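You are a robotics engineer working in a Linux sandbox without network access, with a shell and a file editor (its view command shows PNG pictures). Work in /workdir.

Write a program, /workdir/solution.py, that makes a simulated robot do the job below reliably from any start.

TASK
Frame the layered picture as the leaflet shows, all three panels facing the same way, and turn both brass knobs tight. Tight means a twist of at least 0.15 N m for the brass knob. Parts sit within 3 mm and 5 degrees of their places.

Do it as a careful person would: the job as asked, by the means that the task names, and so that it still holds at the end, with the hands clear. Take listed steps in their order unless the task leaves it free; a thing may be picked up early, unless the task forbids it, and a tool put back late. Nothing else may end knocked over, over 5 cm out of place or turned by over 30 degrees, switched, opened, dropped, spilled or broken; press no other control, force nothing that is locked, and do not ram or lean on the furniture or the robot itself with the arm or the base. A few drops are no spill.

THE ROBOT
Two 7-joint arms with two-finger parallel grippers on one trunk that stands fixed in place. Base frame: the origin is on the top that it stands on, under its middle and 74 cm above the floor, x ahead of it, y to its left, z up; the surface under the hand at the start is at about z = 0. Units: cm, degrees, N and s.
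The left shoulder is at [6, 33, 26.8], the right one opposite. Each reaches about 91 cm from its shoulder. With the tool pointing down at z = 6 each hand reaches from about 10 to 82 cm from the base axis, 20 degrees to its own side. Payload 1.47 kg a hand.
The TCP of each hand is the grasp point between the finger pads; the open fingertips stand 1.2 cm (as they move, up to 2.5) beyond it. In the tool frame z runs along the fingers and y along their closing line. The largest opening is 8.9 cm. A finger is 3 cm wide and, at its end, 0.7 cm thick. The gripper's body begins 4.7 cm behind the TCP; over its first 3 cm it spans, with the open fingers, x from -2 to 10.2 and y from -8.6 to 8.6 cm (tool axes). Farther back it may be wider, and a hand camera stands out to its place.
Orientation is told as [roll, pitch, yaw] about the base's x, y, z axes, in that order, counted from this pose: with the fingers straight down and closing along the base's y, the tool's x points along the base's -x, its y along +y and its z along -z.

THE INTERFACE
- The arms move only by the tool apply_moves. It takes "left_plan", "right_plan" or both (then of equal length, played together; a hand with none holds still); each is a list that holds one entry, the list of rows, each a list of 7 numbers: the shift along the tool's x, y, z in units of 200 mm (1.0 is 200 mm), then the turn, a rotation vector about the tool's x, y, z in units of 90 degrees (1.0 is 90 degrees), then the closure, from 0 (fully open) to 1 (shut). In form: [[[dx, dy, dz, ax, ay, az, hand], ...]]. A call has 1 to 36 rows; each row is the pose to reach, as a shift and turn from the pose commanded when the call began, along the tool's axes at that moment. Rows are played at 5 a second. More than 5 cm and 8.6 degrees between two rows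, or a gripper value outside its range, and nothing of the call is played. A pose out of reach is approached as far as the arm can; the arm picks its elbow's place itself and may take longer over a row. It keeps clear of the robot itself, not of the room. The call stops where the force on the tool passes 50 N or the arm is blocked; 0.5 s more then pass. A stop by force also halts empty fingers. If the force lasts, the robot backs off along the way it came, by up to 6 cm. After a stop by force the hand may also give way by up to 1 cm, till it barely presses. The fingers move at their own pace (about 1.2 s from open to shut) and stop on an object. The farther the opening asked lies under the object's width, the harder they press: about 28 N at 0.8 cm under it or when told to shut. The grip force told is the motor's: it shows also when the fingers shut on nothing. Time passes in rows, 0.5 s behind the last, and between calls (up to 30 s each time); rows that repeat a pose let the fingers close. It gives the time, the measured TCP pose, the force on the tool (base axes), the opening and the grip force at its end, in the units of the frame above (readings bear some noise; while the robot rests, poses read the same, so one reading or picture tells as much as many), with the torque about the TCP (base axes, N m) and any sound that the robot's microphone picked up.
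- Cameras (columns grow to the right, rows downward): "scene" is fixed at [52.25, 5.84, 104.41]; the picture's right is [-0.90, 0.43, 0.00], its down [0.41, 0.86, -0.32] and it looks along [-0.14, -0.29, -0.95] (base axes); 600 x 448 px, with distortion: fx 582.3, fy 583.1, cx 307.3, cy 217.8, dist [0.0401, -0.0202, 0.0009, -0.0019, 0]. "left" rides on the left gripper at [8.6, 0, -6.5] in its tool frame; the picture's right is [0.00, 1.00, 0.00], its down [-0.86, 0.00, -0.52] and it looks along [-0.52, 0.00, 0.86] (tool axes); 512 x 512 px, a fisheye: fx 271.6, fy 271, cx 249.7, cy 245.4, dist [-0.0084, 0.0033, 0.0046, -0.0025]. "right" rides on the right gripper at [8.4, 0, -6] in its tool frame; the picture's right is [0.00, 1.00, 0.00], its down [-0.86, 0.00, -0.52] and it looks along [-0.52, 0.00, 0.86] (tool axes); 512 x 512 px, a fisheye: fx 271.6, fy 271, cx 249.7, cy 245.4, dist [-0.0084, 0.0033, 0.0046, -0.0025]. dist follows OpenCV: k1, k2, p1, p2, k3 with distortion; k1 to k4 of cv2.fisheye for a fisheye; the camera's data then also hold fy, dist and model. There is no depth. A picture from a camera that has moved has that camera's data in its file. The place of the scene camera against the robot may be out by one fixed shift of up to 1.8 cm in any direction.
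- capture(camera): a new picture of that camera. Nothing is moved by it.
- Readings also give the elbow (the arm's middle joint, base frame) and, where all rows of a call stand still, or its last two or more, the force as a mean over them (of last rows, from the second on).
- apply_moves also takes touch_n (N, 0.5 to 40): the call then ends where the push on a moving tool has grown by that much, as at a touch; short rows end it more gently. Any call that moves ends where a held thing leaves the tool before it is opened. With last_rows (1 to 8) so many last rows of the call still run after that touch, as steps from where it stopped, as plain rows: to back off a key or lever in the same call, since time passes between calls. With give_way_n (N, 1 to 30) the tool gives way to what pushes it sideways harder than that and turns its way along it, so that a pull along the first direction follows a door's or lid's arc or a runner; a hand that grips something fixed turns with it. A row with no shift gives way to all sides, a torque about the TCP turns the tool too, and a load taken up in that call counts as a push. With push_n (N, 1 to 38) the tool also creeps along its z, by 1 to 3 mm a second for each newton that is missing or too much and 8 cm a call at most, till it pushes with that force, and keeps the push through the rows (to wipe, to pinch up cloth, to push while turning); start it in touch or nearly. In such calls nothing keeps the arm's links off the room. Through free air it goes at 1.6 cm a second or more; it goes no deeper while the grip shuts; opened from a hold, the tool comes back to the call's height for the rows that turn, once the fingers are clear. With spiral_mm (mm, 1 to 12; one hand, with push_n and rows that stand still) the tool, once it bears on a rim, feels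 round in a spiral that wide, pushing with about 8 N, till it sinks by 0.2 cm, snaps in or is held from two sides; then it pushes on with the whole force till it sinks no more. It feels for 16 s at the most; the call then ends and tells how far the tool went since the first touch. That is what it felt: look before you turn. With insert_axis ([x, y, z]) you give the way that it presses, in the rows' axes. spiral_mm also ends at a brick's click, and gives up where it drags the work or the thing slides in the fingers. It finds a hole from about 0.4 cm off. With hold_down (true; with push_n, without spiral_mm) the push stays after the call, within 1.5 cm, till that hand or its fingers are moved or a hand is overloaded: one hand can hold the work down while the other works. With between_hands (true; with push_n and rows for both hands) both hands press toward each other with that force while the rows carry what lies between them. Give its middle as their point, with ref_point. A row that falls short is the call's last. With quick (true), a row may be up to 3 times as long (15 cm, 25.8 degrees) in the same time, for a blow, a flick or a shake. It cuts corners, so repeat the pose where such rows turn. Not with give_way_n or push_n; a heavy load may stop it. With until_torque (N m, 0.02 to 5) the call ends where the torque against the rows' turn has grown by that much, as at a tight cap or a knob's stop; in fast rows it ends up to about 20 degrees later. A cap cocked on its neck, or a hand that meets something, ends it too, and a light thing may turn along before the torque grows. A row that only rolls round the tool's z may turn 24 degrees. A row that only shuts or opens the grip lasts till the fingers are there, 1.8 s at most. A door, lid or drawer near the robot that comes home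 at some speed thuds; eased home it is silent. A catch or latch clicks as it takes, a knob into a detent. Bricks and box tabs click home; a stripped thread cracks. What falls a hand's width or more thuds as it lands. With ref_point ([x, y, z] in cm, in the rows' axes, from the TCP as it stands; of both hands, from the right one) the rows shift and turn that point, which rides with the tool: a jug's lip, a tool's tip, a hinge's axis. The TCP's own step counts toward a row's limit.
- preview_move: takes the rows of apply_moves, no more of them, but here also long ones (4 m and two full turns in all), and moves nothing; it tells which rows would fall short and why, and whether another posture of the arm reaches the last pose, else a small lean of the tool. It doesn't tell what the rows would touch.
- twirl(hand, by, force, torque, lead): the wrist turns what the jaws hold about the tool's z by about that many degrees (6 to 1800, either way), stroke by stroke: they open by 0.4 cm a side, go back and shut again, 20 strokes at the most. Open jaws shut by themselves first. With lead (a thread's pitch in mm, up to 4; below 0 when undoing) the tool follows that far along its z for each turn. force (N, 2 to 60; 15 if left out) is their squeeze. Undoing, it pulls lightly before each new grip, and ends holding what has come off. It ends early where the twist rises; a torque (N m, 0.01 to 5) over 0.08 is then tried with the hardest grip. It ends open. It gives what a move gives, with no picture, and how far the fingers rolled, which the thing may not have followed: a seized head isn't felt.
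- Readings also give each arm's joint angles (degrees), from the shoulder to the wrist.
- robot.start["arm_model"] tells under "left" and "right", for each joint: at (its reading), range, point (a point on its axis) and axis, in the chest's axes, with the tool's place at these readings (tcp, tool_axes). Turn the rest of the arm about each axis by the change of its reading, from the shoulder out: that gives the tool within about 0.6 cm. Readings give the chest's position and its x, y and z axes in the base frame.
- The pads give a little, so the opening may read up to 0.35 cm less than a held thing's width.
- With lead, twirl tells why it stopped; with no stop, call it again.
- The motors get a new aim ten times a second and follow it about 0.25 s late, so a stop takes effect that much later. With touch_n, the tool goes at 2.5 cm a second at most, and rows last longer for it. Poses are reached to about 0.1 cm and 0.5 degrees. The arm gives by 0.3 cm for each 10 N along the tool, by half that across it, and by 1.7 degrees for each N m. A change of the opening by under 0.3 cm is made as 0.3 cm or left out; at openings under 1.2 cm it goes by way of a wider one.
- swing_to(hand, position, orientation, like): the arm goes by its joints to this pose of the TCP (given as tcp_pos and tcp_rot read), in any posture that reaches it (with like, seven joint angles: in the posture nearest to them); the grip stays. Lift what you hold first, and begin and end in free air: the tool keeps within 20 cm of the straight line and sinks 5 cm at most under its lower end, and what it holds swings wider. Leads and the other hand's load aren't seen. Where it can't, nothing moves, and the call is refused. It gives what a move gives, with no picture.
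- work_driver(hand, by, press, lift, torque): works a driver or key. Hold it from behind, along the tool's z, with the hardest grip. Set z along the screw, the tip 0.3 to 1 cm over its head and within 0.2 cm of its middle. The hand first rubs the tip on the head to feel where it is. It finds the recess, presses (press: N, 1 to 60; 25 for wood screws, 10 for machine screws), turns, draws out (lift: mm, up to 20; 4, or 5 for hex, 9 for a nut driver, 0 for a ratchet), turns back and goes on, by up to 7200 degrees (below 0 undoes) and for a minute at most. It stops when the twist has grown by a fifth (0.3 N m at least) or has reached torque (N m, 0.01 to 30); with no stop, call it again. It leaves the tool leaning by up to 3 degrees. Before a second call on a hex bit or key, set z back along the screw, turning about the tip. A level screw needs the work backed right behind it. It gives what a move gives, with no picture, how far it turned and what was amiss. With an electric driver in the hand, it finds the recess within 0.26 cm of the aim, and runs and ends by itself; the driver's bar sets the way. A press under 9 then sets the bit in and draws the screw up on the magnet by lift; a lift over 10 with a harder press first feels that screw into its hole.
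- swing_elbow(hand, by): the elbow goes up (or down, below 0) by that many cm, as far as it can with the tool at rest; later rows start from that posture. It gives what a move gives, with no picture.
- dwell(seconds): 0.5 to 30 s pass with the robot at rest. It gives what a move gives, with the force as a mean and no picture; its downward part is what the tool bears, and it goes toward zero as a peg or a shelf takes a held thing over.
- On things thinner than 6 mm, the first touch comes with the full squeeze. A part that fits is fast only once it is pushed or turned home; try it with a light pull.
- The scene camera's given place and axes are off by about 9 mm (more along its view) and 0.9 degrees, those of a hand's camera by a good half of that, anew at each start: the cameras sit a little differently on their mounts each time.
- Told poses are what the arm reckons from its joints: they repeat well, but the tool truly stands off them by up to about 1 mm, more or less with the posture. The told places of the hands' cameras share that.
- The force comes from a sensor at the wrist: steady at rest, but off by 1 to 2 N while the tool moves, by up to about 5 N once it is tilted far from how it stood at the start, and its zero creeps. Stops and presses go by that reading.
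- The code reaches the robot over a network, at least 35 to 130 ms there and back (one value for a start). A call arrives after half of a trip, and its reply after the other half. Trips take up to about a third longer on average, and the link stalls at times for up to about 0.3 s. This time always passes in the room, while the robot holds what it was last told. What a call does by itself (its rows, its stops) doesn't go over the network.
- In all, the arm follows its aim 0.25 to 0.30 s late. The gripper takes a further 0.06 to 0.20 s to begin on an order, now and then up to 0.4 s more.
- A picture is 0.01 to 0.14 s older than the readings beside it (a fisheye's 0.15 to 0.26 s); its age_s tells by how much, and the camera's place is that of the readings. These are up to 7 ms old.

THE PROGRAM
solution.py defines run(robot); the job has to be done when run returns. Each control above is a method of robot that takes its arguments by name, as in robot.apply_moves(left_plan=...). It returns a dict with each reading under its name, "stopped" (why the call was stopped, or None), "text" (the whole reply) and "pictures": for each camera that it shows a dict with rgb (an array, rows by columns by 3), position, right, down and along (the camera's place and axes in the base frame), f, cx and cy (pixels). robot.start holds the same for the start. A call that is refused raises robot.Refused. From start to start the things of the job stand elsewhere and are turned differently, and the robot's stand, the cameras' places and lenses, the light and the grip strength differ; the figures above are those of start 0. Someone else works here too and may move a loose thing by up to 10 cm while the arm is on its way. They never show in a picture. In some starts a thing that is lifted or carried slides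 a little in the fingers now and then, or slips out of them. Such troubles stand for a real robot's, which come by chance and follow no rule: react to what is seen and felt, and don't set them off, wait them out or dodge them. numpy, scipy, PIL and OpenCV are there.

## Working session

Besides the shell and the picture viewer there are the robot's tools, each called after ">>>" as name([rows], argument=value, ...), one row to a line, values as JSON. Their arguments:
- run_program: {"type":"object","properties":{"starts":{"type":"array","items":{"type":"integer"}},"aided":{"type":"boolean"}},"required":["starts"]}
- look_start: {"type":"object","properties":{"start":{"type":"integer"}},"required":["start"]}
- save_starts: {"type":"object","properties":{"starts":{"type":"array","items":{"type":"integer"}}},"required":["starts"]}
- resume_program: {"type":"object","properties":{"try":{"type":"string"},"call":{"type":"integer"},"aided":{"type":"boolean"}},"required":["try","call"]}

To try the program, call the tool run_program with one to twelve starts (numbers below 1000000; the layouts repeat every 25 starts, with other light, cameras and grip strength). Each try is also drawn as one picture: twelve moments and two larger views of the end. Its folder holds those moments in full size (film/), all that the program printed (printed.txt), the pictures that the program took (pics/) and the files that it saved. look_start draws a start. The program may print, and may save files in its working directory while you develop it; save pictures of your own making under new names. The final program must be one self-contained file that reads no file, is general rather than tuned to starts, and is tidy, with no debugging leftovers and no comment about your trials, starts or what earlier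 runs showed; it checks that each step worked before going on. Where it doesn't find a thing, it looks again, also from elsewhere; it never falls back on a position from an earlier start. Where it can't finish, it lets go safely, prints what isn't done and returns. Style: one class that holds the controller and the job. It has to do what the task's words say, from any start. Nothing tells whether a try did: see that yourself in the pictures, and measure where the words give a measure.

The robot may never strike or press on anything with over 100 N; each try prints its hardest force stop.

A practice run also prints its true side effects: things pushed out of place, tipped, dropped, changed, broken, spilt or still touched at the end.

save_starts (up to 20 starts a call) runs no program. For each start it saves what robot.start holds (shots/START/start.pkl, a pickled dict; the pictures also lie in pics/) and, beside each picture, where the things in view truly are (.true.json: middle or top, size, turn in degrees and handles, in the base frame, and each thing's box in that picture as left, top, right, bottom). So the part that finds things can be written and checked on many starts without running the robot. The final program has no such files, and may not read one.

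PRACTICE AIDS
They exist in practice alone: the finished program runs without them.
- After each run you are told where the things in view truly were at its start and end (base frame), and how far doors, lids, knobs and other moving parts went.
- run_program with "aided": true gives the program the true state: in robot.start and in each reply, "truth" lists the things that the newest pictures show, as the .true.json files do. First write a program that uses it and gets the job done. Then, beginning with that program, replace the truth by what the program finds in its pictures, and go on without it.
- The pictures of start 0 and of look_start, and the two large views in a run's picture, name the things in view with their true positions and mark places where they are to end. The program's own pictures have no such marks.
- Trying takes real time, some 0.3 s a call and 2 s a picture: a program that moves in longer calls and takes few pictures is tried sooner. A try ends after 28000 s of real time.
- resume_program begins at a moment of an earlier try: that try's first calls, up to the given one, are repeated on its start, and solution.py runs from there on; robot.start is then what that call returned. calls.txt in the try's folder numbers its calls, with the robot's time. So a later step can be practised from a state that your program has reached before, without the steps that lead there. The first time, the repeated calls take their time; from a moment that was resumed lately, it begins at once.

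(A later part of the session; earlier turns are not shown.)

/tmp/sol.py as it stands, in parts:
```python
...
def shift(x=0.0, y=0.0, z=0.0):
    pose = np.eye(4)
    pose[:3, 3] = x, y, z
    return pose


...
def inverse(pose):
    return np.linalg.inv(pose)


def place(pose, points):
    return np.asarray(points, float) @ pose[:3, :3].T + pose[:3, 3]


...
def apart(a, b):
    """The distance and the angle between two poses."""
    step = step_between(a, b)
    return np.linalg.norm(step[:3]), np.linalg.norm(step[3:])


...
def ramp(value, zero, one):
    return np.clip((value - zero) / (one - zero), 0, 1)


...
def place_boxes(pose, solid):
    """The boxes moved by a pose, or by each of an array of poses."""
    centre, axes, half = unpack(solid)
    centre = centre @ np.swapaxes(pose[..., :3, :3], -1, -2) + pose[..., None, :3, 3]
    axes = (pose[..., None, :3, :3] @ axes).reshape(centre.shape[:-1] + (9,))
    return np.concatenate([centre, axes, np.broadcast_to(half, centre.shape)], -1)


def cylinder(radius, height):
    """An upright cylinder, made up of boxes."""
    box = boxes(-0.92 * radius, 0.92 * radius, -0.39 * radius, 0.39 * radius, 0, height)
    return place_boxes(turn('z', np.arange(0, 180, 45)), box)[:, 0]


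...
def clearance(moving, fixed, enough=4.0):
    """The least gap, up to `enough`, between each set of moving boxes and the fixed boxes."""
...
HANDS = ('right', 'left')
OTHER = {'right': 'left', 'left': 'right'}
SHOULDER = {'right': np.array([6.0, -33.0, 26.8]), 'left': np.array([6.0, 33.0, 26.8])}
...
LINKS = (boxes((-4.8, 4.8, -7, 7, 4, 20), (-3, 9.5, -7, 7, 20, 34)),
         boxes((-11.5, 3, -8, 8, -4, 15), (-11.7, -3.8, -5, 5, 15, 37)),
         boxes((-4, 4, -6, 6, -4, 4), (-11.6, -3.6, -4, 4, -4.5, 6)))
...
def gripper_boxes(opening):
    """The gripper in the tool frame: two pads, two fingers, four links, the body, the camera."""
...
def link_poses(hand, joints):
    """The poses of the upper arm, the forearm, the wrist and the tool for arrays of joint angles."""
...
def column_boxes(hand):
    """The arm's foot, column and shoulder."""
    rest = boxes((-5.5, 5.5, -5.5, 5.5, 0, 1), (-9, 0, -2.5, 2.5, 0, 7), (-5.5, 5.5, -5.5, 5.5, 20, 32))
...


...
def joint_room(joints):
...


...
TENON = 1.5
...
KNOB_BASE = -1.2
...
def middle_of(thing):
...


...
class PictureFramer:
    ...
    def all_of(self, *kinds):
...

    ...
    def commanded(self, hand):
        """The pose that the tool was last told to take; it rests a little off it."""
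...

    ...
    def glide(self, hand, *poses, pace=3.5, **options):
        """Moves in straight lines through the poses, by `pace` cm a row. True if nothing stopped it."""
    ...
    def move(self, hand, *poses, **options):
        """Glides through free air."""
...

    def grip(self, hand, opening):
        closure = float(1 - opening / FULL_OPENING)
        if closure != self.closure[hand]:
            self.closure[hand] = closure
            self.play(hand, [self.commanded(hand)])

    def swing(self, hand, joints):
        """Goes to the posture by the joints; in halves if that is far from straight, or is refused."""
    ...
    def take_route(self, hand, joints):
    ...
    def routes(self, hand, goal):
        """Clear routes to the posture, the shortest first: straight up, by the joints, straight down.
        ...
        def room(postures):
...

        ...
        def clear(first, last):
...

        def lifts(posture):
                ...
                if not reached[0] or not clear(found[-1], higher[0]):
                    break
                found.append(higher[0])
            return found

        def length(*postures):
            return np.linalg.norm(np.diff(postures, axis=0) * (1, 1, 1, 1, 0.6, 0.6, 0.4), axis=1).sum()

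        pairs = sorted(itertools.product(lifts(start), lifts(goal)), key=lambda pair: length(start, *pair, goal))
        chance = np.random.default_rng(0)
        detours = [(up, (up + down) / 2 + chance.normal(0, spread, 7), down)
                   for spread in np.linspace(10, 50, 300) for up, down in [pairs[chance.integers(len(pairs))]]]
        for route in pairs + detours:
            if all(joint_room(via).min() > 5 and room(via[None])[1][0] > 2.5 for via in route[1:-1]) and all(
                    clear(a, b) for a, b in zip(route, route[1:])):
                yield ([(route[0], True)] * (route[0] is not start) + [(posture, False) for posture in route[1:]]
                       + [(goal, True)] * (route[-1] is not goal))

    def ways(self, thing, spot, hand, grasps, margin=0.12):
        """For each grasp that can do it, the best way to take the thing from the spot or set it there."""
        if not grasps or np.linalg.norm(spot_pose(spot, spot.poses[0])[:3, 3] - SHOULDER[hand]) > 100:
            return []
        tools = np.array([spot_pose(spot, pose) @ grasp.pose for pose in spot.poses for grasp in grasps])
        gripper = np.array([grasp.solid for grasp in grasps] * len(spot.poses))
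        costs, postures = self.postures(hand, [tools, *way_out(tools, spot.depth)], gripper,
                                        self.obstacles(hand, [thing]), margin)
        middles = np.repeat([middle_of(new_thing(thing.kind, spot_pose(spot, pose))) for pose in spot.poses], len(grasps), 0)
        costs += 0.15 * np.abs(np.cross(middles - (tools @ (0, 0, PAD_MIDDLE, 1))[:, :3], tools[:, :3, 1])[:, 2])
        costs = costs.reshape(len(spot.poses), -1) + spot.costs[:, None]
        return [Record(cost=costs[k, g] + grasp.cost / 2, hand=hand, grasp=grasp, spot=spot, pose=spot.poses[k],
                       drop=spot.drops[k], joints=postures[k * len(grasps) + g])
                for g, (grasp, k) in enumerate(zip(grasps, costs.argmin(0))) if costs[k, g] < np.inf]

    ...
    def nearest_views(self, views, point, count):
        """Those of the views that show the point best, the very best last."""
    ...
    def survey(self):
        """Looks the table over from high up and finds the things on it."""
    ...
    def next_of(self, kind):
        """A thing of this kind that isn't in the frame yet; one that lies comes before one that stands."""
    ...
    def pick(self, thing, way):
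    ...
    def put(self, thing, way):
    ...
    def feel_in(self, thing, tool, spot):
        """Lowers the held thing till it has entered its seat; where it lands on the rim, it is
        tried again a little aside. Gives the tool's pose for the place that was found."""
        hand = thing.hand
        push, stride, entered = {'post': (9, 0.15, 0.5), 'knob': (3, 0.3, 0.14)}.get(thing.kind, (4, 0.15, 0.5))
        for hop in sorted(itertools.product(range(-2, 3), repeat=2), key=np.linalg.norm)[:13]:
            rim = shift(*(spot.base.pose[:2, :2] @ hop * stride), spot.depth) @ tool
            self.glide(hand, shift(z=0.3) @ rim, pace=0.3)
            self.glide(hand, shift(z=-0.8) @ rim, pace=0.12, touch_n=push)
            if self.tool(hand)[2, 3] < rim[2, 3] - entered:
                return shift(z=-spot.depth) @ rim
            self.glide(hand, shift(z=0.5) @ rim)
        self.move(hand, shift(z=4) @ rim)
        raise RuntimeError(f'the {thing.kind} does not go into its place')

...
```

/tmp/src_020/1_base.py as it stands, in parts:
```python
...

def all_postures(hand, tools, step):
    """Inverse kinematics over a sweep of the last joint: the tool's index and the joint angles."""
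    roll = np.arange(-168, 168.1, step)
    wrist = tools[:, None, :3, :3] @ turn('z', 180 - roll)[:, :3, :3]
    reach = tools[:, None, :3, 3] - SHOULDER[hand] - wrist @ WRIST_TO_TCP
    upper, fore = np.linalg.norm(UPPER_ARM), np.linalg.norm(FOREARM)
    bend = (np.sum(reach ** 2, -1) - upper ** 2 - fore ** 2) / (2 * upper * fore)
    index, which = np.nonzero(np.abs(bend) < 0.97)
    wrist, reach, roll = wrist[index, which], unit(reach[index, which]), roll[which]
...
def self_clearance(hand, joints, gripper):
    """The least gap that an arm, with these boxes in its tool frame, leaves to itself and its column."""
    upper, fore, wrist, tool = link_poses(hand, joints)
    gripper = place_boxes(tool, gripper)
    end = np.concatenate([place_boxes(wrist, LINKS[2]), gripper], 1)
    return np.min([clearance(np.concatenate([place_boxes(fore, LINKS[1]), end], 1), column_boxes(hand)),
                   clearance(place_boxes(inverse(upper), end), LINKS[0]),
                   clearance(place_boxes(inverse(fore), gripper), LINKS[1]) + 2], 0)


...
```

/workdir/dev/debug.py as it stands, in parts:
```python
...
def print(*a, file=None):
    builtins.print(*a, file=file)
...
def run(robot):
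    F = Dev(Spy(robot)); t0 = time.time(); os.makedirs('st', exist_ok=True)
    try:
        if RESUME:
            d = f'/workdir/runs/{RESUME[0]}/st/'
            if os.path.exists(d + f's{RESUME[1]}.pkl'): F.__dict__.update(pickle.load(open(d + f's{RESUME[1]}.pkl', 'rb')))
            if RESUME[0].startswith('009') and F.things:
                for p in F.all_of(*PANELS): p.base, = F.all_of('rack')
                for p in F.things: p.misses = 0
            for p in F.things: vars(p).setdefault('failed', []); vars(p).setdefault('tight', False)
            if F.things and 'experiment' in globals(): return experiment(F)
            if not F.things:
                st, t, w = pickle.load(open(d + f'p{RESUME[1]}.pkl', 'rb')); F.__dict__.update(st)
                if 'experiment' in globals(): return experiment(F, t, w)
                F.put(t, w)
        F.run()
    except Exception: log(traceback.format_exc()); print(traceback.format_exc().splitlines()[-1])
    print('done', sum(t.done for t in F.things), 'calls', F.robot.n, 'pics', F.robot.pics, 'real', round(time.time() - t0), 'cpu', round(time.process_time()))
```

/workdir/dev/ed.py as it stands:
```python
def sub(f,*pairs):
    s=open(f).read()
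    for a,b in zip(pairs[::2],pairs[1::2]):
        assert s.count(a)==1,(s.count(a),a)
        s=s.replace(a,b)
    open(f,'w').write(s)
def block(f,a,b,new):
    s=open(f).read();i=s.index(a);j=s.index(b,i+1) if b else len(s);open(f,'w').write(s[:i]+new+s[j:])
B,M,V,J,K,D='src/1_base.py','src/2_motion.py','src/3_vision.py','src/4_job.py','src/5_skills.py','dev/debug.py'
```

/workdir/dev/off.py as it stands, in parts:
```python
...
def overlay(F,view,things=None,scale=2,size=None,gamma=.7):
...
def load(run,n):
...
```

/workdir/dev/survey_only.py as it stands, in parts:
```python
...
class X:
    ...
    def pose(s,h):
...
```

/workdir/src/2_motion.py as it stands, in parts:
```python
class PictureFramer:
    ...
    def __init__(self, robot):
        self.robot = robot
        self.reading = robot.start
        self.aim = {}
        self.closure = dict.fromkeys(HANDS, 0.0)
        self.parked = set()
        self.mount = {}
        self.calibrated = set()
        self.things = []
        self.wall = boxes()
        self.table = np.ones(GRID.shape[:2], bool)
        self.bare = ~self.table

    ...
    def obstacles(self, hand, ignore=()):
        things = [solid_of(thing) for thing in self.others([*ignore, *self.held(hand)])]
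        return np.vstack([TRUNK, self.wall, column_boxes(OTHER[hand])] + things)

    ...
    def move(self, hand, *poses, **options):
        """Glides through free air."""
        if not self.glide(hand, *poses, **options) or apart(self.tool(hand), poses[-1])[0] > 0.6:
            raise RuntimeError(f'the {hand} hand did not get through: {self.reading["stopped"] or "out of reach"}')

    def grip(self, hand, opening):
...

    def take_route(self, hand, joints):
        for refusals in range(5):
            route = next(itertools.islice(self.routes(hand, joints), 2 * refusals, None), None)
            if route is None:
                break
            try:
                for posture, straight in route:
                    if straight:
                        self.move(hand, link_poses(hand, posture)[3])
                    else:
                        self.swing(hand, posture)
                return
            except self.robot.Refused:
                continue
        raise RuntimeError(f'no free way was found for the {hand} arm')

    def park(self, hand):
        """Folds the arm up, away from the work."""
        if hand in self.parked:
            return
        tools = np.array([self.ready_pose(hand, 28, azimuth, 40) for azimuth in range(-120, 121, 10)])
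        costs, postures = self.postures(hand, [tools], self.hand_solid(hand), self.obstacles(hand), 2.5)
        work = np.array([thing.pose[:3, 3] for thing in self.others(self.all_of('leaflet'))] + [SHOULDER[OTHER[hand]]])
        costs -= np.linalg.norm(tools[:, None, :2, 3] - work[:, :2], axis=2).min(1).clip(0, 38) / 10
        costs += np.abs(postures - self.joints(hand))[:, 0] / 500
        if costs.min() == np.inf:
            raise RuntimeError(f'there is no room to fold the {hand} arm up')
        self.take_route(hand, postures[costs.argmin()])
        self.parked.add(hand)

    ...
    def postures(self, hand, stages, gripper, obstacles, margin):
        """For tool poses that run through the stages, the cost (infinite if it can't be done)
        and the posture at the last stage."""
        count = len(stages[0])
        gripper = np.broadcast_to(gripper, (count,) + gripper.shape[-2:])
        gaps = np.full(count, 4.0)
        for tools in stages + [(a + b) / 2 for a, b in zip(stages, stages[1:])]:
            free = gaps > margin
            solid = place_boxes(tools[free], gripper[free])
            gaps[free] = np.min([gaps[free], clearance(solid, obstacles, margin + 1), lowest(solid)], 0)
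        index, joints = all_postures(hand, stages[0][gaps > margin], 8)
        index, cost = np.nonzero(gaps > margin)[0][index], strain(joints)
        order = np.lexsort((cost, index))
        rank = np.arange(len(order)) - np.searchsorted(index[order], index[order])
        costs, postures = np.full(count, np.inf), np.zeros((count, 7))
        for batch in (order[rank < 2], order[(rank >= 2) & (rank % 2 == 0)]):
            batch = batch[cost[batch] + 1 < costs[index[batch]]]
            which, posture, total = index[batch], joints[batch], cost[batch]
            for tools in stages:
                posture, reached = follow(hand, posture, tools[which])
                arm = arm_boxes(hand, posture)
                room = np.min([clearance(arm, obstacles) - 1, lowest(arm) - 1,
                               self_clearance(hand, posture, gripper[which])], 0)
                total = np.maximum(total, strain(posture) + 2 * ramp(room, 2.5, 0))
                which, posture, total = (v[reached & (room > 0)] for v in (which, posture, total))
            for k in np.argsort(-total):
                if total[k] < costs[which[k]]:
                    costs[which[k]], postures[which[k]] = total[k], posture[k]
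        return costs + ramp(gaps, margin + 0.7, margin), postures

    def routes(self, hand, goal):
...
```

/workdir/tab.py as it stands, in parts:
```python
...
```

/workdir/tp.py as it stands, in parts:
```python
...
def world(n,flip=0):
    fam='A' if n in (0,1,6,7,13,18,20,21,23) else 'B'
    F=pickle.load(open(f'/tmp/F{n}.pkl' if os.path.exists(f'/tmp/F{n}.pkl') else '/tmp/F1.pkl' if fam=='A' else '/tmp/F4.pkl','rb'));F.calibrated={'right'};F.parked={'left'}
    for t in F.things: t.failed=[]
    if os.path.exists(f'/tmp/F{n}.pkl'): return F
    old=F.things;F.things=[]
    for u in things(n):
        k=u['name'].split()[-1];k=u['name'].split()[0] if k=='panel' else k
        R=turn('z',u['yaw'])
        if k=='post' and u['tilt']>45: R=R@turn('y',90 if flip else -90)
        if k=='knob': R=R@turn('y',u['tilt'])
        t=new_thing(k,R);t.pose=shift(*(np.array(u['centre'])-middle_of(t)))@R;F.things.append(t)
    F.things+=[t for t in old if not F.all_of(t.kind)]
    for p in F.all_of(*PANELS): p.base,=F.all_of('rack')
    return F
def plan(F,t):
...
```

```bash
cd /workdir && python3 - <<'E'
exec(open('dev/ed.py').read())
sub(B,'''def all_postures(''','''def keep_out(hand, shoulder):
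    """The room round an arm's column, with this radius at the shoulder, that the robot lets no gripper into."""
    zone = np.vstack([cylinder(8.4, 10), cylinder(7.3, 22), place_boxes(shift(z=22), cylinder(shoulder, 11))])
    return place_boxes(shift(*SHOULDER[hand][:2]), zone)


def all_postures(''',
'''                   clearance(place_boxes(inverse(upper), end), LINKS[0]),''','''                   clearance(gripper[:, :len(gripper_boxes(0))], keep_out(hand, 7.3)),
                   clearance(place_boxes(inverse(upper), end), LINKS[0]),''')
sub(M,'''        self.parked = set()
''','''        self.parked = set()
        self.balked = {hand: [] for hand in HANDS}
''',
'''self.wall, column_boxes(OTHER[hand])] + things)''','''self.wall, keep_out(OTHER[hand], 14.5)] + things)''',
'''> 0.6:
            raise RuntimeError(f'the {hand} hand did not''','''> 0.6:
            self.balked[hand].append(poses[-1])
            raise RuntimeError(f'the {hand} hand did not''',
'''        return costs + ramp(gaps, margin + 0.7, margin), postures
''','''        for pose in self.balked[hand]:
            costs += 3 * ramp(np.abs((np.array(stages) - pose) * (20, 20, 20, 1)).max((2, 3)).min(0), 12, 2)
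        return costs + ramp(gaps, margin + 0.7, margin), postures
''',
'''        and the posture at the last stage."""''','''        and the posture at the last stage. Poses like those that the arm has balked at cost more."""''')
block(M,'    def take_route','    def park','''    def take_route(self, hand, joints):
        for refusals in range(5):
            route = next(itertools.islice(self.routes(hand, joints), 2 * refusals, None), None)
            if route is None:
                break
            with contextlib.suppress(self.robot.Refused):
                for posture, straight in route:
                    tool = link_poses(hand, posture)[3]
                    if straight and not self.glide(hand, tool) and self.pressed(hand):
                        raise RuntimeError(f'the {hand} arm was stopped: {self.reading["stopped"]}')
                    if not straight or apart(self.tool(hand), tool)[0] > 0.6:
                        self.swing(hand, posture)
                return
        self.balked[hand].append(link_poses(hand, joints)[3])
        raise RuntimeError(f'no free way was found for the {hand} arm')

''')
E
grep -h "STOP" runs/01[4-9]*/log.txt runs/020*/log.txt | sed -E 's/.*STOP//; s/row [0-9]+/row/' | sort | uniq -c | sort -rn | cut -c1-250; grep -h -B3 "out of reach" runs/020*/log.txt | head -20 | cut -c1-250
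```

```text
    156  stopped in row (right hand): touch
      2  stopped in row (left hand): touch
      1  the wrist has no room to roll fingers rolled=0.0 strokes=0
      1  the twist at the wrist rose to the torque asked for fingers rolled=85.0 strokes=3
      1  the twist at the wrist rose to the torque asked for fingers rolled=51.0 strokes=2
      1  the twist at the wrist rose to the torque asked for fingers rolled=183.0 strokes=4
      1  the twist at the wrist rose to the torque asked for fingers rolled=154.0 strokes=3
      1  the twist at the wrist rose to the torque asked for fingers rolled=140.0 strokes=3
      1  the twist at the wrist rose to the torque asked for fingers rolled=1099.0 strokes=8
      1  the twist at the wrist rose to the torque asked for fingers rolled=1089.0 strokes=8
      1  the twist at the wrist rose to the torque asked for fingers rolled=1080.0 strokes=8
      1  the twist at the wrist rose to the torque asked for fingers rolled=1058.0 strokes=8
      1  stopped in row (right hand): the held thing left the tool
      1  stopped (right hand): the held thing left the tool heard=thud
   #295 swing_to REFUSED it found no way there; nothing moved [ 81.  17.   9. 120.  -4.  43. 152.] [ 7. 17.  9.]
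   #295 swing_to REFUSED it found no way there; nothing moved [ 69.  10.  17. 124.  -5.  40. 156.] [11. 18. 13.]
   #295 swing_to REFUSED it found no way there; nothing moved [ 62.   7.  21. 126.  -5.  38. 158.] [13. 17. 15.]
   #296 t489 apply r  p[14.54 17.02 17.97] F[-0.6  0.5  0.7] w6.03   right hand out of reach, approached as far as the arm can=row 1 (row 1: the arm would meet the other arm; short by 1.2 cm and 0.0 degrees)
!! Trying again: the right hand did not get through: out of reach.
   #296 swing_to REFUSED it found no way there; nothing moved [ 81.  17.   9. 120.  -4.  43. 152.] [ 7. 17.  9.]
   #296 swing_to REFUSED it found no way there; nothing moved [ 68.  10.  17. 123.  -4.  41. 156.] [10. 18. 14.]
   #296 swing_to REFUSED it found no way there; nothing moved [ 62.   6.  21. 125.  -4.  39. 157.] [12. 17. 16.]
   #297 t491 apply r  p[14.52 17.   18.26] F[-0.6  0.2  0.5] w6.03   right hand out of reach, approached as far as the arm can=row 1 (row 1: the arm would meet the other arm; short by 3.0 cm and 0.0 degrees)
!! Trying again: the right hand did not get through: out of reach.
   #297 swing_to REFUSED it found no way there; nothing moved [ 81.  17.   9. 120.  -4.  43. 152.] [ 7. 17.  9.]
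   #297 swing_to REFUSED it found no way there; nothing moved [ 68.  10.  17. 123.  -4.  41. 155.] [10. 18. 14.]
   #297 swing_to REFUSED it found no way there; nothing moved [ 62.   6.  21. 125.  -4.  40. 157.] [12. 17. 16.]
   #298 t493 apply r  p[14.52 16.99 18.25] F[-0.7  0.3  0.5] w6.03   right hand out of reach, approached as far as the arm can=row 1 (row 1: the arm would meet the other arm; short by 3.3 cm and 0.0 degrees)
!! Trying again: the right hand did not get through: out of reach.
   #298 swing_to REFUSED it found no way there; nothing moved [ 81.  17.   9. 120.  -4.  43. 152.] [ 7. 17.  9.]
   #298 swing_to REFUSED it found no way there; nothing moved [ 68.  10.  17. 123.  -4.  41. 155.] [10. 18. 14.]
   #298 swing_to REFUSED it found no way there; nothing moved [ 62.   6.  21. 125.  -4.  40. 157.] [12. 17. 16.]
   #299 t494 apply r  p[14.52 16.99 18.25] F[-0.7  0.3  0.4] w6.03   right hand out of reach, approached as far as the arm can=row 1 (row 1: the arm would meet the other arm; short by 3.3 cm and 0.0 degrees)
!! Trying again: the right hand did not get through: out of reach.
```

```bash
cd /workdir && python3 - <<'E'
exec(open('dev/ed.py').read())
sub(M,'''                    if straight and not self.glide(hand, tool) and self.pressed(hand):
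                        raise RuntimeError(f'the {hand} arm was stopped: {self.reading["stopped"]}')
                    if not straight or apart(self.tool(hand), tool)[0] > 0.6:
                        self.swing(hand, posture)
                return
''','''                    if not straight:
                        self.swing(hand, posture)
                    elif not self.glide(hand, tool):
                        raise RuntimeError(f'the {hand} arm was stopped: {self.reading["stopped"]}')
                    if apart(self.tool(hand), tool)[0] > 0.6:
                        break
                else:
                    return
''')
block(M,'        pairs = sorted(itertools.product(lifts','    def ways(','''        def join(out, back):
            postures = out + back[::-1]
            return ([(out[0], True)] * (out[0] is not start) + [(posture, False) for posture in postures[1:]]
                    + [(goal, True)] * (back[0] is not goal))

        trees = [[[posture] for posture in lifts(end)] for end in (start, goal)]
        for out, back in sorted(itertools.product(*trees), key=lambda pair: length(start, *pair[0], *pair[1], goal)):
            if clear(out[-1], back[-1]):
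                yield join(out, back)
        # Detours grow at random from both ends till they meet.
        chance = np.random.default_rng(0)
        for side, spread in zip(itertools.cycle((1, -1)), np.linspace(8, 35, 1200)):
            own, other = trees[::side]
            root, target = (tree[chance.integers(len(tree))][-1] for tree in (own, other))
            via = root + chance.uniform(0, 0.6) * (target - root) + chance.normal(0, spread, 7)
            if joint_room(via).min() > 5 and room(via[None])[1][0] > 3:
                branches = sorted(own, key=lambda branch: length(*branch) / 2 + length(branch[-1], via))[:3]
                branch = next((branch for branch in branches if clear(branch[-1], via)), None)
                if branch:
                    own.append(branch + [via])
                    facing = min(other, key=lambda branch: length(branch[-1], via))
                    if clear(via, facing[-1]):
                        yield join(*(own[-1], facing)[::side])

''')
sub(M,'''    def grip(self''','''    def hover(self, hand, tool, point):
        """Comes down to the pose, and corrects the aim till the point (in the tool frame) is right
        over its place: the joints stick a little."""
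        self.glide(hand, shift(z=0.4) @ tool, tool, pace=0.4)
        for _ in range(4):
            miss = (place(tool, point) - place(self.tool(hand), point))[:2]
            if np.abs(miss).max() < 0.035:
                break
            self.glide(hand, shift(*(0.7 * miss)) @ self.commanded(hand))

    def grip(self''')
block(K,'        push, stride, entered =','        self.move(hand, shift(z=4) @ rim)','''        foot, push, stride, entered = {'post': (-TENON, 8, 0.12, 0.5), 'rail': (0, 4, 0.15, 0.5),
                                       'knob': (KNOB_BASE, 3, 0.3, 0.14)}.get(thing.kind, (0, 4, 0.15, 0.5))
        for hop in sorted(itertools.product(range(-2, 3), repeat=2), key=np.linalg.norm)[:13]:
            rim = shift(*(spot.base.pose[:2, :2] @ hop * stride), spot.depth) @ tool
            self.hover(hand, shift(z=0.3) @ rim, place(thing.hold, foot * Z))
            self.glide(hand, shift(z=-1.1) @ self.commanded(hand), pace=0.12, touch_n=push)
            if self.tool(hand)[2, 3] < rim[2, 3] - entered:
                return shift(z=tool[2, 3] - self.commanded(hand)[2, 3]) @ self.commanded(hand)
            self.glide(hand, shift(z=0.5) @ self.commanded(hand))
''')
sub(D,"vars(p).setdefault('tight', False)","vars(p).setdefault('tight', False)\n            F.balked = {h: [] for h in HANDS}")
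sub('tp.py',"for t in F.things: t.failed=[]","F.balked={h:[] for h in HANDS}\n    for t in F.things: t.failed=[]")
E
cat > /tmp/r.py <<'E'
exec(open('dev/off.py').read())
for n,q in ((48,[142,17,29,162,135,-53,6.]),(55,[136,18,35,162,134,-54,6.])):
    F,v=load('020_start206',n);t0=time.time()
    for r in itertools.islice(F.routes('right',np.array(q)),3): print(len(r),[link_poses('right',p)[3][:3,3].round() for p,_ in r],round(time.time()-t0,1))
    print('end',time.time()-t0)
    t=F.next_of('post');p=F.plan(t);print(p.pick.hand,p.cost,p.pick.cost,p.put.cost,p.put.spot.final,p.pick.joints)
E
python3 /tmp/r.py; (python3 t8.py 2 4 16 10 12 > /tmp/o1 2>&1 &  python3 t8.py 5 8 15 22 17 19 3 11 > /tmp/o2 2>&1; wait); cat /tmp/o1 /tmp/o2 | sed 's/np.float64(\([^)]*\))/\1/g' | grep -v "sky right"
```

```text
end 2.6390509605407715
right 5.964164375267844 5.060204613602408 0.9039597616654363 True [140.2   -8.09  14.17 167.94 143.07 -42.33 -24.65]
end 3.0445311069488525
right 10.276252550080851 3.554076198187693 1.612443983373853 False [113.81 -18.53   4.51 163.23 156.31 -36.64 -73.77]
2 rack [ 17.06 -21.44] [('sky', 21.2), ('hills', 10.8), ('meadow', 16.0)]
   meadow right 5.7/12d 1.9/10d True [13.4, 9.6, 9.5, 9.2, 8.8] [   3.  -25.    7.  160. -160.  -48. -144.]
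   hills right 6.9/8d 1.8/0d True [10.5, 9.7, 7.2, 7.5, 8.3] [  12.  -34.   35.  158. -160.  -61.   70.]
4 rack [ 17.   -21.44] [('sky', 21.2), ('hills', 10.7), ('meadow', 15.9)]
   meadow right 5.8/12d 2.5/10d True [13.3, 9.3, 9.3, 9.1, 8.6] [  -1.  -26.   10.  161. -158.  -48. -144.]
   hills right 5.8/21d 1.8/20d True [10.8, 10.0, 7.7, 8.0, 8.8] [120. -69. -31. 167. -30. 101. -25.]
16 rack [ 17.04 -23.3 ] [('sky', 19.8), ('hills', 9.6), ('meadow', 14.7)]
   meadow right 6.8/12d 1.8/10d True [12.6, 9.0, 8.7, 8.6, 8.6] [  -6.  -23.    7.  160. -161.  -48. -153.]
   hills right 6.9/6d 2.4/0d True [10.8, 9.7, 7.9, 7.6, 7.7] [ 67. -35. -33. 158. 158. -60. -87.]
10 rack [ 20.6 -24.7] [('meadow', 16.8), ('hills', 11.7), ('sky', 21.9)]
   meadow right 5.2/12d 1.9/10d True [14.5, 10.8, 10.5, 10.4, 10.3] [  -2.  -20.    1.  157. -164.  -47. -143.]
   hills right 5.2/3d 2.3/0d True [12.7, 11.3, 9.4, 8.9, 9.0] [ 58. -35. -35. 157. 157. -59. -88.]
12 rack [ 15.7 -22.4] [('meadow', 14.4), ('hills', 9.2), ('sky', 19.6)]
   meadow right 7.8/12d 6.0/10d True [10.9, 8.3, 8.0, 7.8, 7.6] [   3.  -26.   -1.  162. -165.  -47. -143.]
   hills right 5.8/21d 2.6/20d True [10.4, 9.0, 7.5, 7.4, 8.2] [116. -65. -24. 168. -23.  98. -24.]
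5 rack [ 18.3 -22.3] [('meadow', 16.3), ('hills', 11.1), ('sky', 21.6)]
   meadow right 5.8/12d 2.0/10d True [13.6, 9.4, 9.3, 9.4, 8.7] [ -14.  -28.   16.  162. -155.  -49. -145.]
   hills right 4.7/21d 2.4/20d True [11.6, 10.6, 8.6, 8.8, 9.6] [ 88. -57. -10. 168. -16.  89. -42.]
8 rack [ 17.6 -22. ] [('meadow', 16.0), ('hills', 10.9), ('sky', 21.2)]
   meadow right 7.0/6d 1.9/0d True [13.2, 8.9, 8.9, 8.9, 8.4] [ -19.  -38.   28.  164. -153.  -49. -141.]
   hills right 4.9/21d 2.9/20d True [10.9, 10.2, 8.3, 8.5, 9.6] [ 99. -60. -20. 168. -22.  93. -33.]
15 rack [ 16.4 -21.5] [('meadow', 15.5), ('hills', 10.5), ('sky', 20.6)]
   meadow right 7.1/12d 1.9/10d True [12.4, 8.2, 8.1, 8.2, 7.6] [  -1.  -30.    7.  164. -159.  -48. -136.]
   hills right 4.0/21d 2.3/20d True [11.7, 10.4, 9.2, 9.0, 9.7] [ 85. -54.  -2. 167. -10.  88. -42.]
22 rack [ 16.9 -20.9] [('meadow', 16.3), ('hills', 11.2), ('sky', 21.4)]
   meadow right 6.4/12d 1.9/10d True [13.2, 9.0, 8.8, 8.9, 8.4] [  -2.  -29.    9.  163. -158.  -47. -136.]
   hills right 3.4/21d 3.4/20d True [12.2, 10.9, 9.6, 9.3, 9.9] [ 83. -55.   0. 167.  -9.  86. -42.]
17 rack [ 18.1 -23.2] [('meadow', 15.6), ('hills', 10.5), ('sky', 20.6)]
   meadow right 6.3/13d 2.3/10d True [13.2, 9.6, 9.1, 8.9, 8.9] [   8.  -23.   -4.  159. -165.  -47. -150.]
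   hills right 6.3/3d 2.1/0d True [10.8, 9.8, 7.8, 7.3, 7.5] [ 67. -37. -31. 160. 157. -58. -88.]
19 rack [ 16.4 -20.8] [('meadow', 16.0), ('hills', 10.9), ('sky', 21.2)]
   meadow right 6.7/12d 1.8/10d True [13.0, 8.7, 8.6, 8.7, 8.1] [   1.  -29.    8.  163. -159.  -47. -136.]
   hills right 3.7/21d 1.6/20d True [12.1, 10.9, 9.6, 9.5, 10.2] [ 87. -53.  -4. 167. -11.  87. -42.]
3 rack [ 13.1 -16.7] [('meadow', 17.8), ('hills', 12.8), ('sky', 22.9)]
   meadow right 5.5/12d 2.5/10d True [14.7, 10.4, 10.3, 10.4, 9.9] [  29.  -25.    3.  160. -162.  -45. -127.]
   hills right 3.2/21d 3.6/20d True [13.6, 12.3, 10.7, 10.6, 11.2] [102. -51.  -3. 166. -12.  84. -42.]
11 rack [ 10.9 -15.5] [('meadow', 18.2), ('hills', 14.4), ('sky', 22.5)]
   meadow right 7.1/6d 2.4/0d True [13.1, 9.3, 8.7, 8.2, 7.7] [111. -34. -24. 163. 155. -48. -19.]
   hills right 2.1/10d 1.9/10d True [15.4, 15.4, 14.2, 13.1, 13.4] [ 99. -53.   2. 168.  -3.  74. -25.]
```

```bash
cd /workdir && (python3 tp.py 0 1 6 7 13 > /tmp/o1 2>&1 &  python3 tp.py 18 20 21 23 3 11 > /tmp/o2 2>&1; wait); cat /tmp/o1 /tmp/o2
```

```text
0: po[r 0.2/15d 0.2/15d] po[r 0.4/30d 0.6/30d] me[r 3.4/6d 1.9/0d] hi[r 0.9/0d 1.5/0d] sk[r 0.6/10d 0.4/10d] ra[r 0.8/0d 0.2/0d] kn[r 0.8/0d 0.8/0d] kn[r 0.8/0d 1.3/0d] 8s
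1: po[r 3.1/46d 1.0/45d] po[l 2.8/58d 1.5/30d] me[r 3.2/8d 1.4/0d] hi[r 1.0/10d 1.0/10d] sk[r 0.4/10d 0.3/10d] ra[r 0.6/1d 0.2/0d] kn[r 0.5/2d 0.7/0d] kn[r 1.4/0d 2.7/60d drop0.4][r 0.7/0d 0.7/0d] 24s
6: po[r 4.4/15d 1.7/75d] po[r 0.2/0d 0.2/0d] me[r 2.9/13d 2.0/10d] hi[r 1.0/0d 1.2/0d] sk[r 0.5/10d 0.3/10d] ra[r 0.6/0d 0.2/0d] kn[r 2.0/7d 1.7/0d][r 0.7/0d 1.1/0d] kn[l 2.3/2d 2.8/60d drop0.4][r 0.7/0d 2.7/0d] 32s
7: po[r 2.2/15d 0.7/75d] po[r 0.5/45d 0.3/45d] me[r 3.7/21d 6.0/20d drop4.0] hi[r 0.8/0d 1.5/0d] sk[r 0.4/10d 0.4/10d] ra[r 0.7/0d 0.2/0d] kn[r 1.1/0d 0.9/0d] kn[r 0.7/0d 1.1/0d] 8s
13: po[r 1.6/30d 1.0/60d] po[r 2.1/15d 1.8/15d][r 1.9/60d 1.3/30d] me[r 3.2/8d 1.7/0d] hi[r 1.0/0d 1.1/0d] sk[r 0.4/10d 0.3/10d] ra[r 0.6/3d 0.2/0d] kn[r 0.6/3d 0.7/0d] kn[r 1.0/9d 1.3/0d] 11s
18: po[r 1.6/30d 0.9/60d] po[r 0.3/30d 0.9/30d] me[r 3.0/12d 1.9/10d] hi[r 1.0/10d 1.0/10d] sk[r 0.6/0d 0.7/0d] ra[r 0.7/2d 0.2/0d] kn[r 0.6/3d 0.8/0d] kn[r 3.6/3d 2.5/60d drop0.4][r 0.7/0d 1.1/0d] 14s
20: po[r 3.0/2d 1.9/90d] po[r 0.3/15d 0.2/15d] me[r 3.2/8d 1.5/0d] hi[r 1.1/0d 1.1/0d] sk[r 0.3/10d 0.4/10d] ra[r 0.6/1d 0.2/0d] kn[r 1.3/1d 0.7/0d] kn[r 3.9/11d 1.9/0d drop0.2][r 0.7/0d 0.7/0d] 9s
21: po[r 1.3/15d 2.2/15d][r 2.7/15d 1.3/75d] po[r 0.4/30d 0.4/30d] me[r 2.8/13d 2.2/10d] hi[r 1.1/0d 1.2/0d] sk[r 0.3/10d 0.4/10d] ra[r 0.7/0d 0.2/0d] kn[l 2.8/15d 2.3/45d drop0.4][r 0.7/0d 0.7/0d] kn[r 0.8/0d 1.3/0d] 29s
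23: po[r 2.0/35d 0.9/45d] po[r 0.1/1d 0.1/0d] me[r 2.8/13d 2.0/10d] hi[r 1.0/10d 1.1/10d] sk[r 0.4/10d 0.6/10d] ra[r 0.6/1d 0.2/0d] kn[r 0.6/3d 0.8/0d] kn NONE 9s
3: po[r 1.4/15d 1.9/75d] po[r 0.2/15d 0.3/15d] me[r 5.5/12d 2.5/10d] hi[r 3.2/21d 3.6/20d] sk[r 1.1/30d 0.8/30d] ra[r 0.7/0d 0.7/0d] kn[r 0.7/0d 0.9/0d] kn[r 0.7/0d 1.1/0d] 18s
11: po[r 1.6/15d 1.2/75d] po[r 1.9/45d 1.7/45d] me[r 7.1/6d 2.4/0d] hi[r 2.1/10d 1.9/10d] sk[r 0.7/10d 1.0/10d] ra[r 0.8/0d 0.4/0d] kn[r 0.7/0d 0.8/0d] kn[r 0.7/0d 0.9/0d] 8s
```

```bash
cd /workdir && cat tk.py; cat > /tmp/r.py <<'E'
exec(open('tp.py').read().split('for n in map')[0])
F=world(23)
for t in F.things: print(t.kind,middle_of(t),t.pose[:3,2])
F,V=survey('runs/008_start123')
G=world(23);k=G.all_of('knob')[1];v=G.nearest_views(V,middle_of(k),2)
cv2.imwrite('v/a.png',np.hstack([overlay(G,u,[k],3,(600,600)) for u in v]))
E
python3 /tmp/r.py
```

```text
exec(open('tp.py').read().split('for n in map')[0])
for n in map(int,sys.argv[1:]):
  for yaw in (0,90,180,270):
    F=world(n);t0=time.time()
    for t in sorted(F.all_of('post'),key=lambda t:t.pose[2,2])+[F.all_of(k)[0] for k in PANELS+('rail',)]:
        g=F.goals(t.kind)[0];t.pose=spot_pose(g,g.poses[0]);t.done=True;t.base=g.base
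    u=max((u for u in things(n) if 'knob' in u['name']),key=lambda u:u['tilt'])
    t=min(F.all_of('knob'),key=lambda t:np.linalg.norm(t.pose[:3,3]-u['centre']))
    t.pose=flat_pose(*u['centre'],u['yaw']+yaw)@shift(z=.06)@turn('y',u['tilt'])
    s=f'{n} t{u["tilt"]}: picks {len(F.ways(t,F.source(t),"right",GRASPS["knob"]))}/{len(GRASPS["knob"])} '
    for _ in range(3):
        p=plan(F,t)
        if p is None: s+=' NONE';break
        s+=f"[{p.pick.hand[0]} {show(p.pick)} {show(p.put)} g{p.pick.grasp.cost:.1f} drop{p.put.drop}]"
        t.pose=spot_pose(p.put.spot,p.put.spot.poses[0] if p.put.pose[2,2]>.5 else p.put.pose)
        if p.put.spot.final: break
    print(s,f'{time.time()-t0:.0f}s',flush=True)
leaflet [ 37.4  -56.38  13.32] [0. 0. 1.]
plinth [ 42.78 -20.71   1.39] [0. 0. 1.]
rack [ 62.5  -41.6    1.15] [ 0. -0.  1.]
sky [ 57.58 -43.37   7.17] [-0. -0.  1.]
hills [ 67.39 -39.9    5.19] [-0.01  0.    1.  ]
meadow [ 62.48 -41.54   3.44] [-0.01 -0.01  1.  ]
board [22.46  3.12  1.24] [-0.01 -0.    1.  ]
rail [21.66 11.26  1.74] [-0.    0.01  1.  ]
post [ 27.94 -17.09   3.18] [ 0.59 -0.79  0.18]
post [14.72  0.74  9.18] [-0.02  0.01  1.  ]
knob [32.44 -0.34  2.21] [ 0.   -0.06  1.  ]
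knob [10.42  3.31  1.41] [ 0.03 -1.    0.  ]
```

View /workdir/v/a.png

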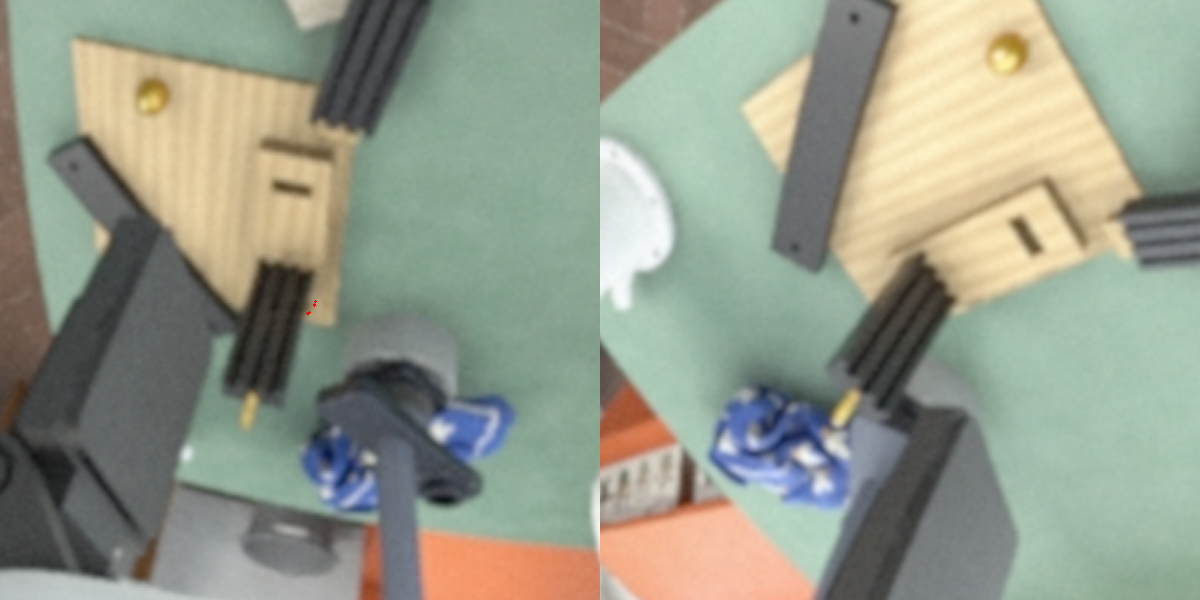

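```bash
cd /workdir && awk '/INSTALL meadow/{f=1} /INSTALL hills/{f=0} f' runs/020_start224/log.txt | grep -v "held" | head -50 | sed -E 's/ +/ /g; s/stopped in row/row/' | cut -c1-200; awk '/INSTALL knob/{f=1} f' runs/020_start224/log.txt | grep -vE " swing | apply |REFUSED|^ +held|^ +\[" | sed -E 's/ +/ /g' | cut -c1-190
```

```text
#193 INSTALL meadow t283
 #194 t286 swing r p[ 40.05 -34.52 24.29] F[-0.1 0.1 0.1] w6.03 
 #195 t288 swing r p[ 25.94 -12.49 25.71] F[0.2 0.1 0.2] w6.03 
 #196 t289 apply r p[ 26.01 -12.47 15.75] F[-0.2 0.2 -0.6] w6.03 
 #199 t292 apply r p[ 25.94 -12.55 20.77] F[ 0. 0.1 -0.1] w6.03 
 #200 t294 swing r p[ 23.4 -38.56 16.99] F[-1.1 -0.3 -0.4] w6.03 
 #202 examine meadow True m0.73 lead0.3 [ 15.76 -20.43 3.47] err[-0.04 0.07 -0.23] tilt 0.1/0
 #202 pick meadow right cost5.7 lean12 [ 90. -19. -4. 157. 163. -47. 153.] grasp [-3.25 0. 5.6 ] [ 0.17 0. -0.98]
 #203 t299 apply r p[ 23.41 -38.57 16.99] F[-0.9 -0.6 -0.7] w1.29 
 #204 t300 apply r p[ 23.4 -38.55 21.96] F[-0.7 0. -0.8] w1.29 
 #205 t304 swing r p[43.96 -7.82 38.55] F[ 4. -0.9 -1.4] w1.29 
 #206 t308 swing r p[ 13.36 -18.13 22.68] F[0.6 0.3 0.1] w1.29 
 #207 t309 apply r p[ 13.38 -18.18 12.66] F[0.5 0.4 0.6] w1.29 
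 #209 refresh rack True m0.62 seen247 [-0.01 0.09 0.02 0. -0.01 -0.04] err[-0.1 -0.01 0.03] tilt 0.0/0
 #210 t312 apply r p[ 13.59 -18.04 12.67] F[0.8 0.3 0.6] w1.29 
 #211 t315 apply r {'touch_n': 5} p[ 13.57 -18.07 7.06] F[0.5 0.5 2. ] w1.29 STOP row 14 (right hand): touch
 #212 t316 apply r p[ 13.53 -18.02 12.67] F[0.4 0.6 0.2] w1.29 
!! Trying again: the fingers met something on their way to the meadow.
 #213 t318 apply r p[ 13.54 -18.05 22.65] F[0.6 0.3 0.3] w1.29 
 #214 t320 swing r p[31.89 4.39 31.77] F[ 3.1 -1.2 -1.1] w1.29 
 #215 t323 swing r p[ 24.56 -10.22 15.79] F[-0.2 0.2 -0.3] w1.29 
 #218 t326 swing r p[ 2.65 -11.63 31.73] F[ 1.2 -0.1 0.5] w1.29 
 #219 t328 apply r p[ 2.59 -11.68 11.7 ] F[1. 0.8 0.6] w1.29 
 #221 examine meadow True m0.78 lead0.1 [ 15.76 -20.63 3.49] err[-0.04 -0.13 -0.21] tilt 0.2/0
 #221 pick meadow right cost5.7 lean10 [ -13. -31. 23. 163. -152. -52. -139.] grasp [ 2.5 -0. 5.85] [-0.17 0. -0.98]
 #222 t334 apply r p[ 2.64 -11.62 31.68] F[ 1.2 -0.4 0.1] w1.29 
 #223 t336 swing r p[23. 0.55 48.88] F[ 4.7 -0.1 -0.9] w1.29 
 #224 t339 swing r p[28.47 -1.6 53.68] F[ 6.2 -0.2 -1.5] w1.29 
 #224 swing_to REFUSED it found no way there; nothing moved [ -14. -41. 20. 151. -156. -73. -134.] [ 17. -23. 23.]
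 #225 t341 swing r p[28.33 -6.6 32.87] F[ 3.3 -0.5 -0.5] w1.29 
 #225 swing_to REFUSED it found no way there; nothing moved [ -14. -41. 20. 151. -156. -73. -134.] [ 17. -23. 23.]
 #226 t342 swing r p[ 24.31 -14.74 25.17] F[ 1.9 -0.4 -0.1] w1.29 
 #226 swing_to REFUSED it found no way there; nothing moved [ -14. -41. 20. 151. -156. -73. -134.] [ 17. -23. 23.]
 #227 t344 swing r p[ 20.97 -19.04 23.26] F[ 0.9 -0.1 -0.1] w1.29 
 #227 swing_to REFUSED it found no way there; nothing moved [ -14. -41. 20. 151. -156. -73. -134.] [ 17. -23. 23.]
 #228 t345 swing r p[ 19.05 -21.05 22.89] F[ 0.4 -0.4 0.2] w1.29 
 #228 swing_to REFUSED it found no way there; nothing moved [ -14. -41. 20. 151. -156. -73. -134.] [ 17. -23. 23.]
 #228 swing_to REFUSED it found no way there; nothing moved [ -14. -41. 20. 151. -156. -73. -134.] [ 17. -23. 23.]
 #229 t346 apply r p[ 19.04 -21. 27.87] F[ 0.7 -0.3 0.1] w1.29 
 #229 swing_to REFUSED it found no way there; nothing moved [ -14. -38. 22. 158. -154. -63. -136.] [ 17. -23. 18.]
 #230 t347 swing r p[ 18.51 -21.81 22.8 ] F[ 0.2 -0.2 -0.1] w1.29 
 #230 swing_to REFUSED it found no way there; nothing moved [ -14. -38. 22. 158. -154. -63. -136.] [ 17. -23. 18.]
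 #231 t349 swing r p[ 17.04 -22.81 27.95] F[-0.2 0.2 -0.1] w1.29 
 #232 t351 apply r p[ 16.97 -22.86 12.99] F[-0.3 -0.4 -0.2] w1.29 
 #234 refresh rack True m0.67 seen275 [ 0.01 -0.11 0.01 -0. 0.01 -0.14] err[ 0.03 -0.07 0.05] tilt 0.0/0
 #235 t353 apply r p[ 17.19 -22.63 12.97] F[-0.1 -0.1 -0.2] w1.29 
 #236 t357 apply r {'touch_n': 5} p[ 17.2 -22.7 6.86] F[-0.2 0.3 -0.2] w1.29 
 #237 t358 apply r p[ 17.2 -22.7 6.85] F[-0.4 0.2 -0.2] w0.39 
 #238 t360 apply r {'touch_n': 15} p[ 17.19 -22.7 8.97] F[-0.2 -0.1 -0.3] w0.39 
 #239 t361 apply r p[ 17.15 -22.73 12.96] F[-0.5 -0.7 -0.8] w0.39 
#381 INSTALL knob t592
 #393 examine knob True m0.58 lead1.1 [ 75.96 -67.89 1.24] err[-0.04 -0.09 0.04] tilt 166.0/161
 #393 pick knob right cost2.0 lean14 [ -30. 60. 11. 51. -17. 57. -151.] grasp [ 0.8 0. -2.25] [-0. 0. 1.]
 #397 refresh knob True m0.54 seen16 [-0.06 -0.01 -0.01 -0. 0. 0. ] err[-0.07 -0.04 0.04] tilt 166.0/161
 #402 put knob final=False cost2.1 lean60 [ -41. 46. 9. 90. 41. 86. -142.]
 #406 refresh knob True m0.54 seen12 [-0.08 -0.02 -0. 0.01 -0. 0. ] err[ 0.04 -0.11 0.05] tilt 119.9/125
 #409 refresh knob True m0.61 seen12 [-0.02 0.01 -0. 0.01 -0. -0. ] err[ 0.09 -0.1 -0.04] tilt 119.9/125
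 #421 examine knob False m0.26 lead2.4 [ 55.5 -38.08 1.22] err[0.2 0.72 0.02] tilt 119.9/90
 #427 find_again knob 2 True [ 55.26 -38.78 1.34] err[-0.04 0.02 0.14] tilt 91.2/90
 #441 examine knob True m0.73 lead7.7 [ 55.26 -38.9 1.27] err[-0.04 -0.1 0.07] tilt 92.3/90
 #441 pick knob right cost1.0 lean2 [ -7. 15. 2. 121. -4. 44. -89.] grasp [2.1 0. 0.3] [-1. 0. -0.]
 #444 refresh knob True m0.76 seen15 [-0. 0.04 -0.01 -0.01 -0. 0. ] err[-0. -0.1 0.07] tilt 92.3/90
 #449 put knob final=False cost2.5 lean60 [ -41. 46. 9. 90. 41. 85. -142.]
 #454 refresh knob True m0.65 seen11 [ 0. 0.05 -0.02 0.01 -0. -0.01] err[ 0.04 -0.11 -0. ] tilt 30.1/28
 #457 refresh knob True m0.68 seen11 [ 0. 0.02 0. 0. -0. -0. ] err[ 0.08 -0.11 -0.02] tilt 30.1/28
 #472 examine knob True m0.60 lead0.0 [ 55.42 -38.77 1.2 ] err[-0.08 0.03 0. ] tilt 0.0/0
 #472 pick knob right cost0.7 lean0 [ -8. 16. 2. 121. -1. 44. -128.] grasp [-0. 0. 1.6] [ 0. 0. -1.]
 #475 refresh knob True m0.69 seen15 [ 0.02 -0.03 0. 0. -0. 0. ] err[-0.04 0.04 0.01] tilt 0.0/0
 #480 put knob final=True cost0.8 lean0 [ -3. -39. 2. 146. 2. 73. -8.]
 #483 refresh knob True m0.50 seen11 [0.05 0.01 0. 0. 0. 0. ] err[ 0.01 -0.04 -0.05] tilt 0.1/0
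 #483 refresh plinth True m0.65 seen154 [-0. -0.02 -0. 0. 0.01 -0.05] err[ 0.08 0.12 -0.03] tilt 0.1/0
 #486 refresh knob True m0.54 seen11 [ 0.02 0. 0. -0. 0. -0. ] err[ 0.05 0.02 -0.01] tilt 0.1/0
 #486 refresh plinth True m0.63 seen156 [-0.04 0.01 -0. -0. 0. 0.09] err[ 0.07 0.08 -0.03] tilt 0.1/0
 #491 t826 twirl r {'by': 1800, 'force': 20, 'torque': 0.25, 'lead': 1.0} p[ 34.49 -32.86 20.07] F[-0.3 0.4 -0.2] w3.93 fingers rolled=1130.0 strokes=7
 #494 t908 twirl r {'by': 1800, 'force': 20, 'torque': 0.25, 'lead': 1.0} p[ 34.43 -32.81 19.66] F[0.2 0.1 0.6] w3.93 STOP the twist at the wrist rose to the torque asked for fingers rolled=
 #502 examine knob True m0.63 lead0.0 [ 34.27 -32.98 18.12] err[-0.03 0.02 0.02] tilt 0.0/0
#502 INSTALL knob t916
 #508 examine knob True m0.69 lead0.0 [ 57.72 -62.43 2.05] err[-0.08 -0.03 0.05] tilt 0.0/0
 #508 pick knob right cost0.6 lean0 [-31. 31. 2. 95. -1. 54. -64.] grasp [-0. 0. 1.6] [ 0. 0. -1.]
 #511 refresh knob True m0.73 seen15 [ 0.08 -0.04 -0. -0. -0. 0. ] err[-0.01 0.03 0.04] tilt 0.0/0
 #516 put knob final=True cost0.8 lean0 [-36. -22. 3. 134. 1. 68. -40.]
 #519 refresh knob True m0.48 seen11 [-0.03 0.02 -0. 0.01 0. 0. ] err[ 0.01 -0.02 -0.04] tilt 0.2/0
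 #519 refresh plinth True m0.62 seen150 [ 0.06 -0.1 0.01 -0.01 -0. -0.16] err[ 0.03 0.07 -0.01] tilt 0.0/0
 #522 refresh knob True m0.42 seen11 [0.02 0.01 0. 0.01 0. 0. ] err[-0.02 0.03 -0.03] tilt 0.2/0
 #522 refresh plinth True m0.59 seen139 [-0.01 0.01 0.01 -0.02 -0.01 -0.05] err[ 0.03 0.06 -0.01] tilt 0.0/0
 #527 t1015 twirl r {'by': 1800, 'force': 20, 'torque': 0.25, 'lead': 1.0} p[ 36.74 -52.21 20.12] F[0.3 0.2 0.2] w3.87 fingers rolled=1140.0 strokes=7
 #530 t1098 twirl r {'by': 1800, 'force': 20, 'torque': 0.25, 'lead': 1.0} p[ 36.68 -52.14 19.96] F[ 0.1 -0.2 0.1] w3.93 STOP the twist at the wrist rose to the torque asked for fingers roll
 #538 examine knob True m0.52 lead0.0 [ 36.61 -52.18 18.09] err[-0.09 0.02 -0.01] tilt 0.0/0
!! The picture is framed and both knobs are tight.
!! done 8 calls 540 pics 101 real 2004 cpu 97
```

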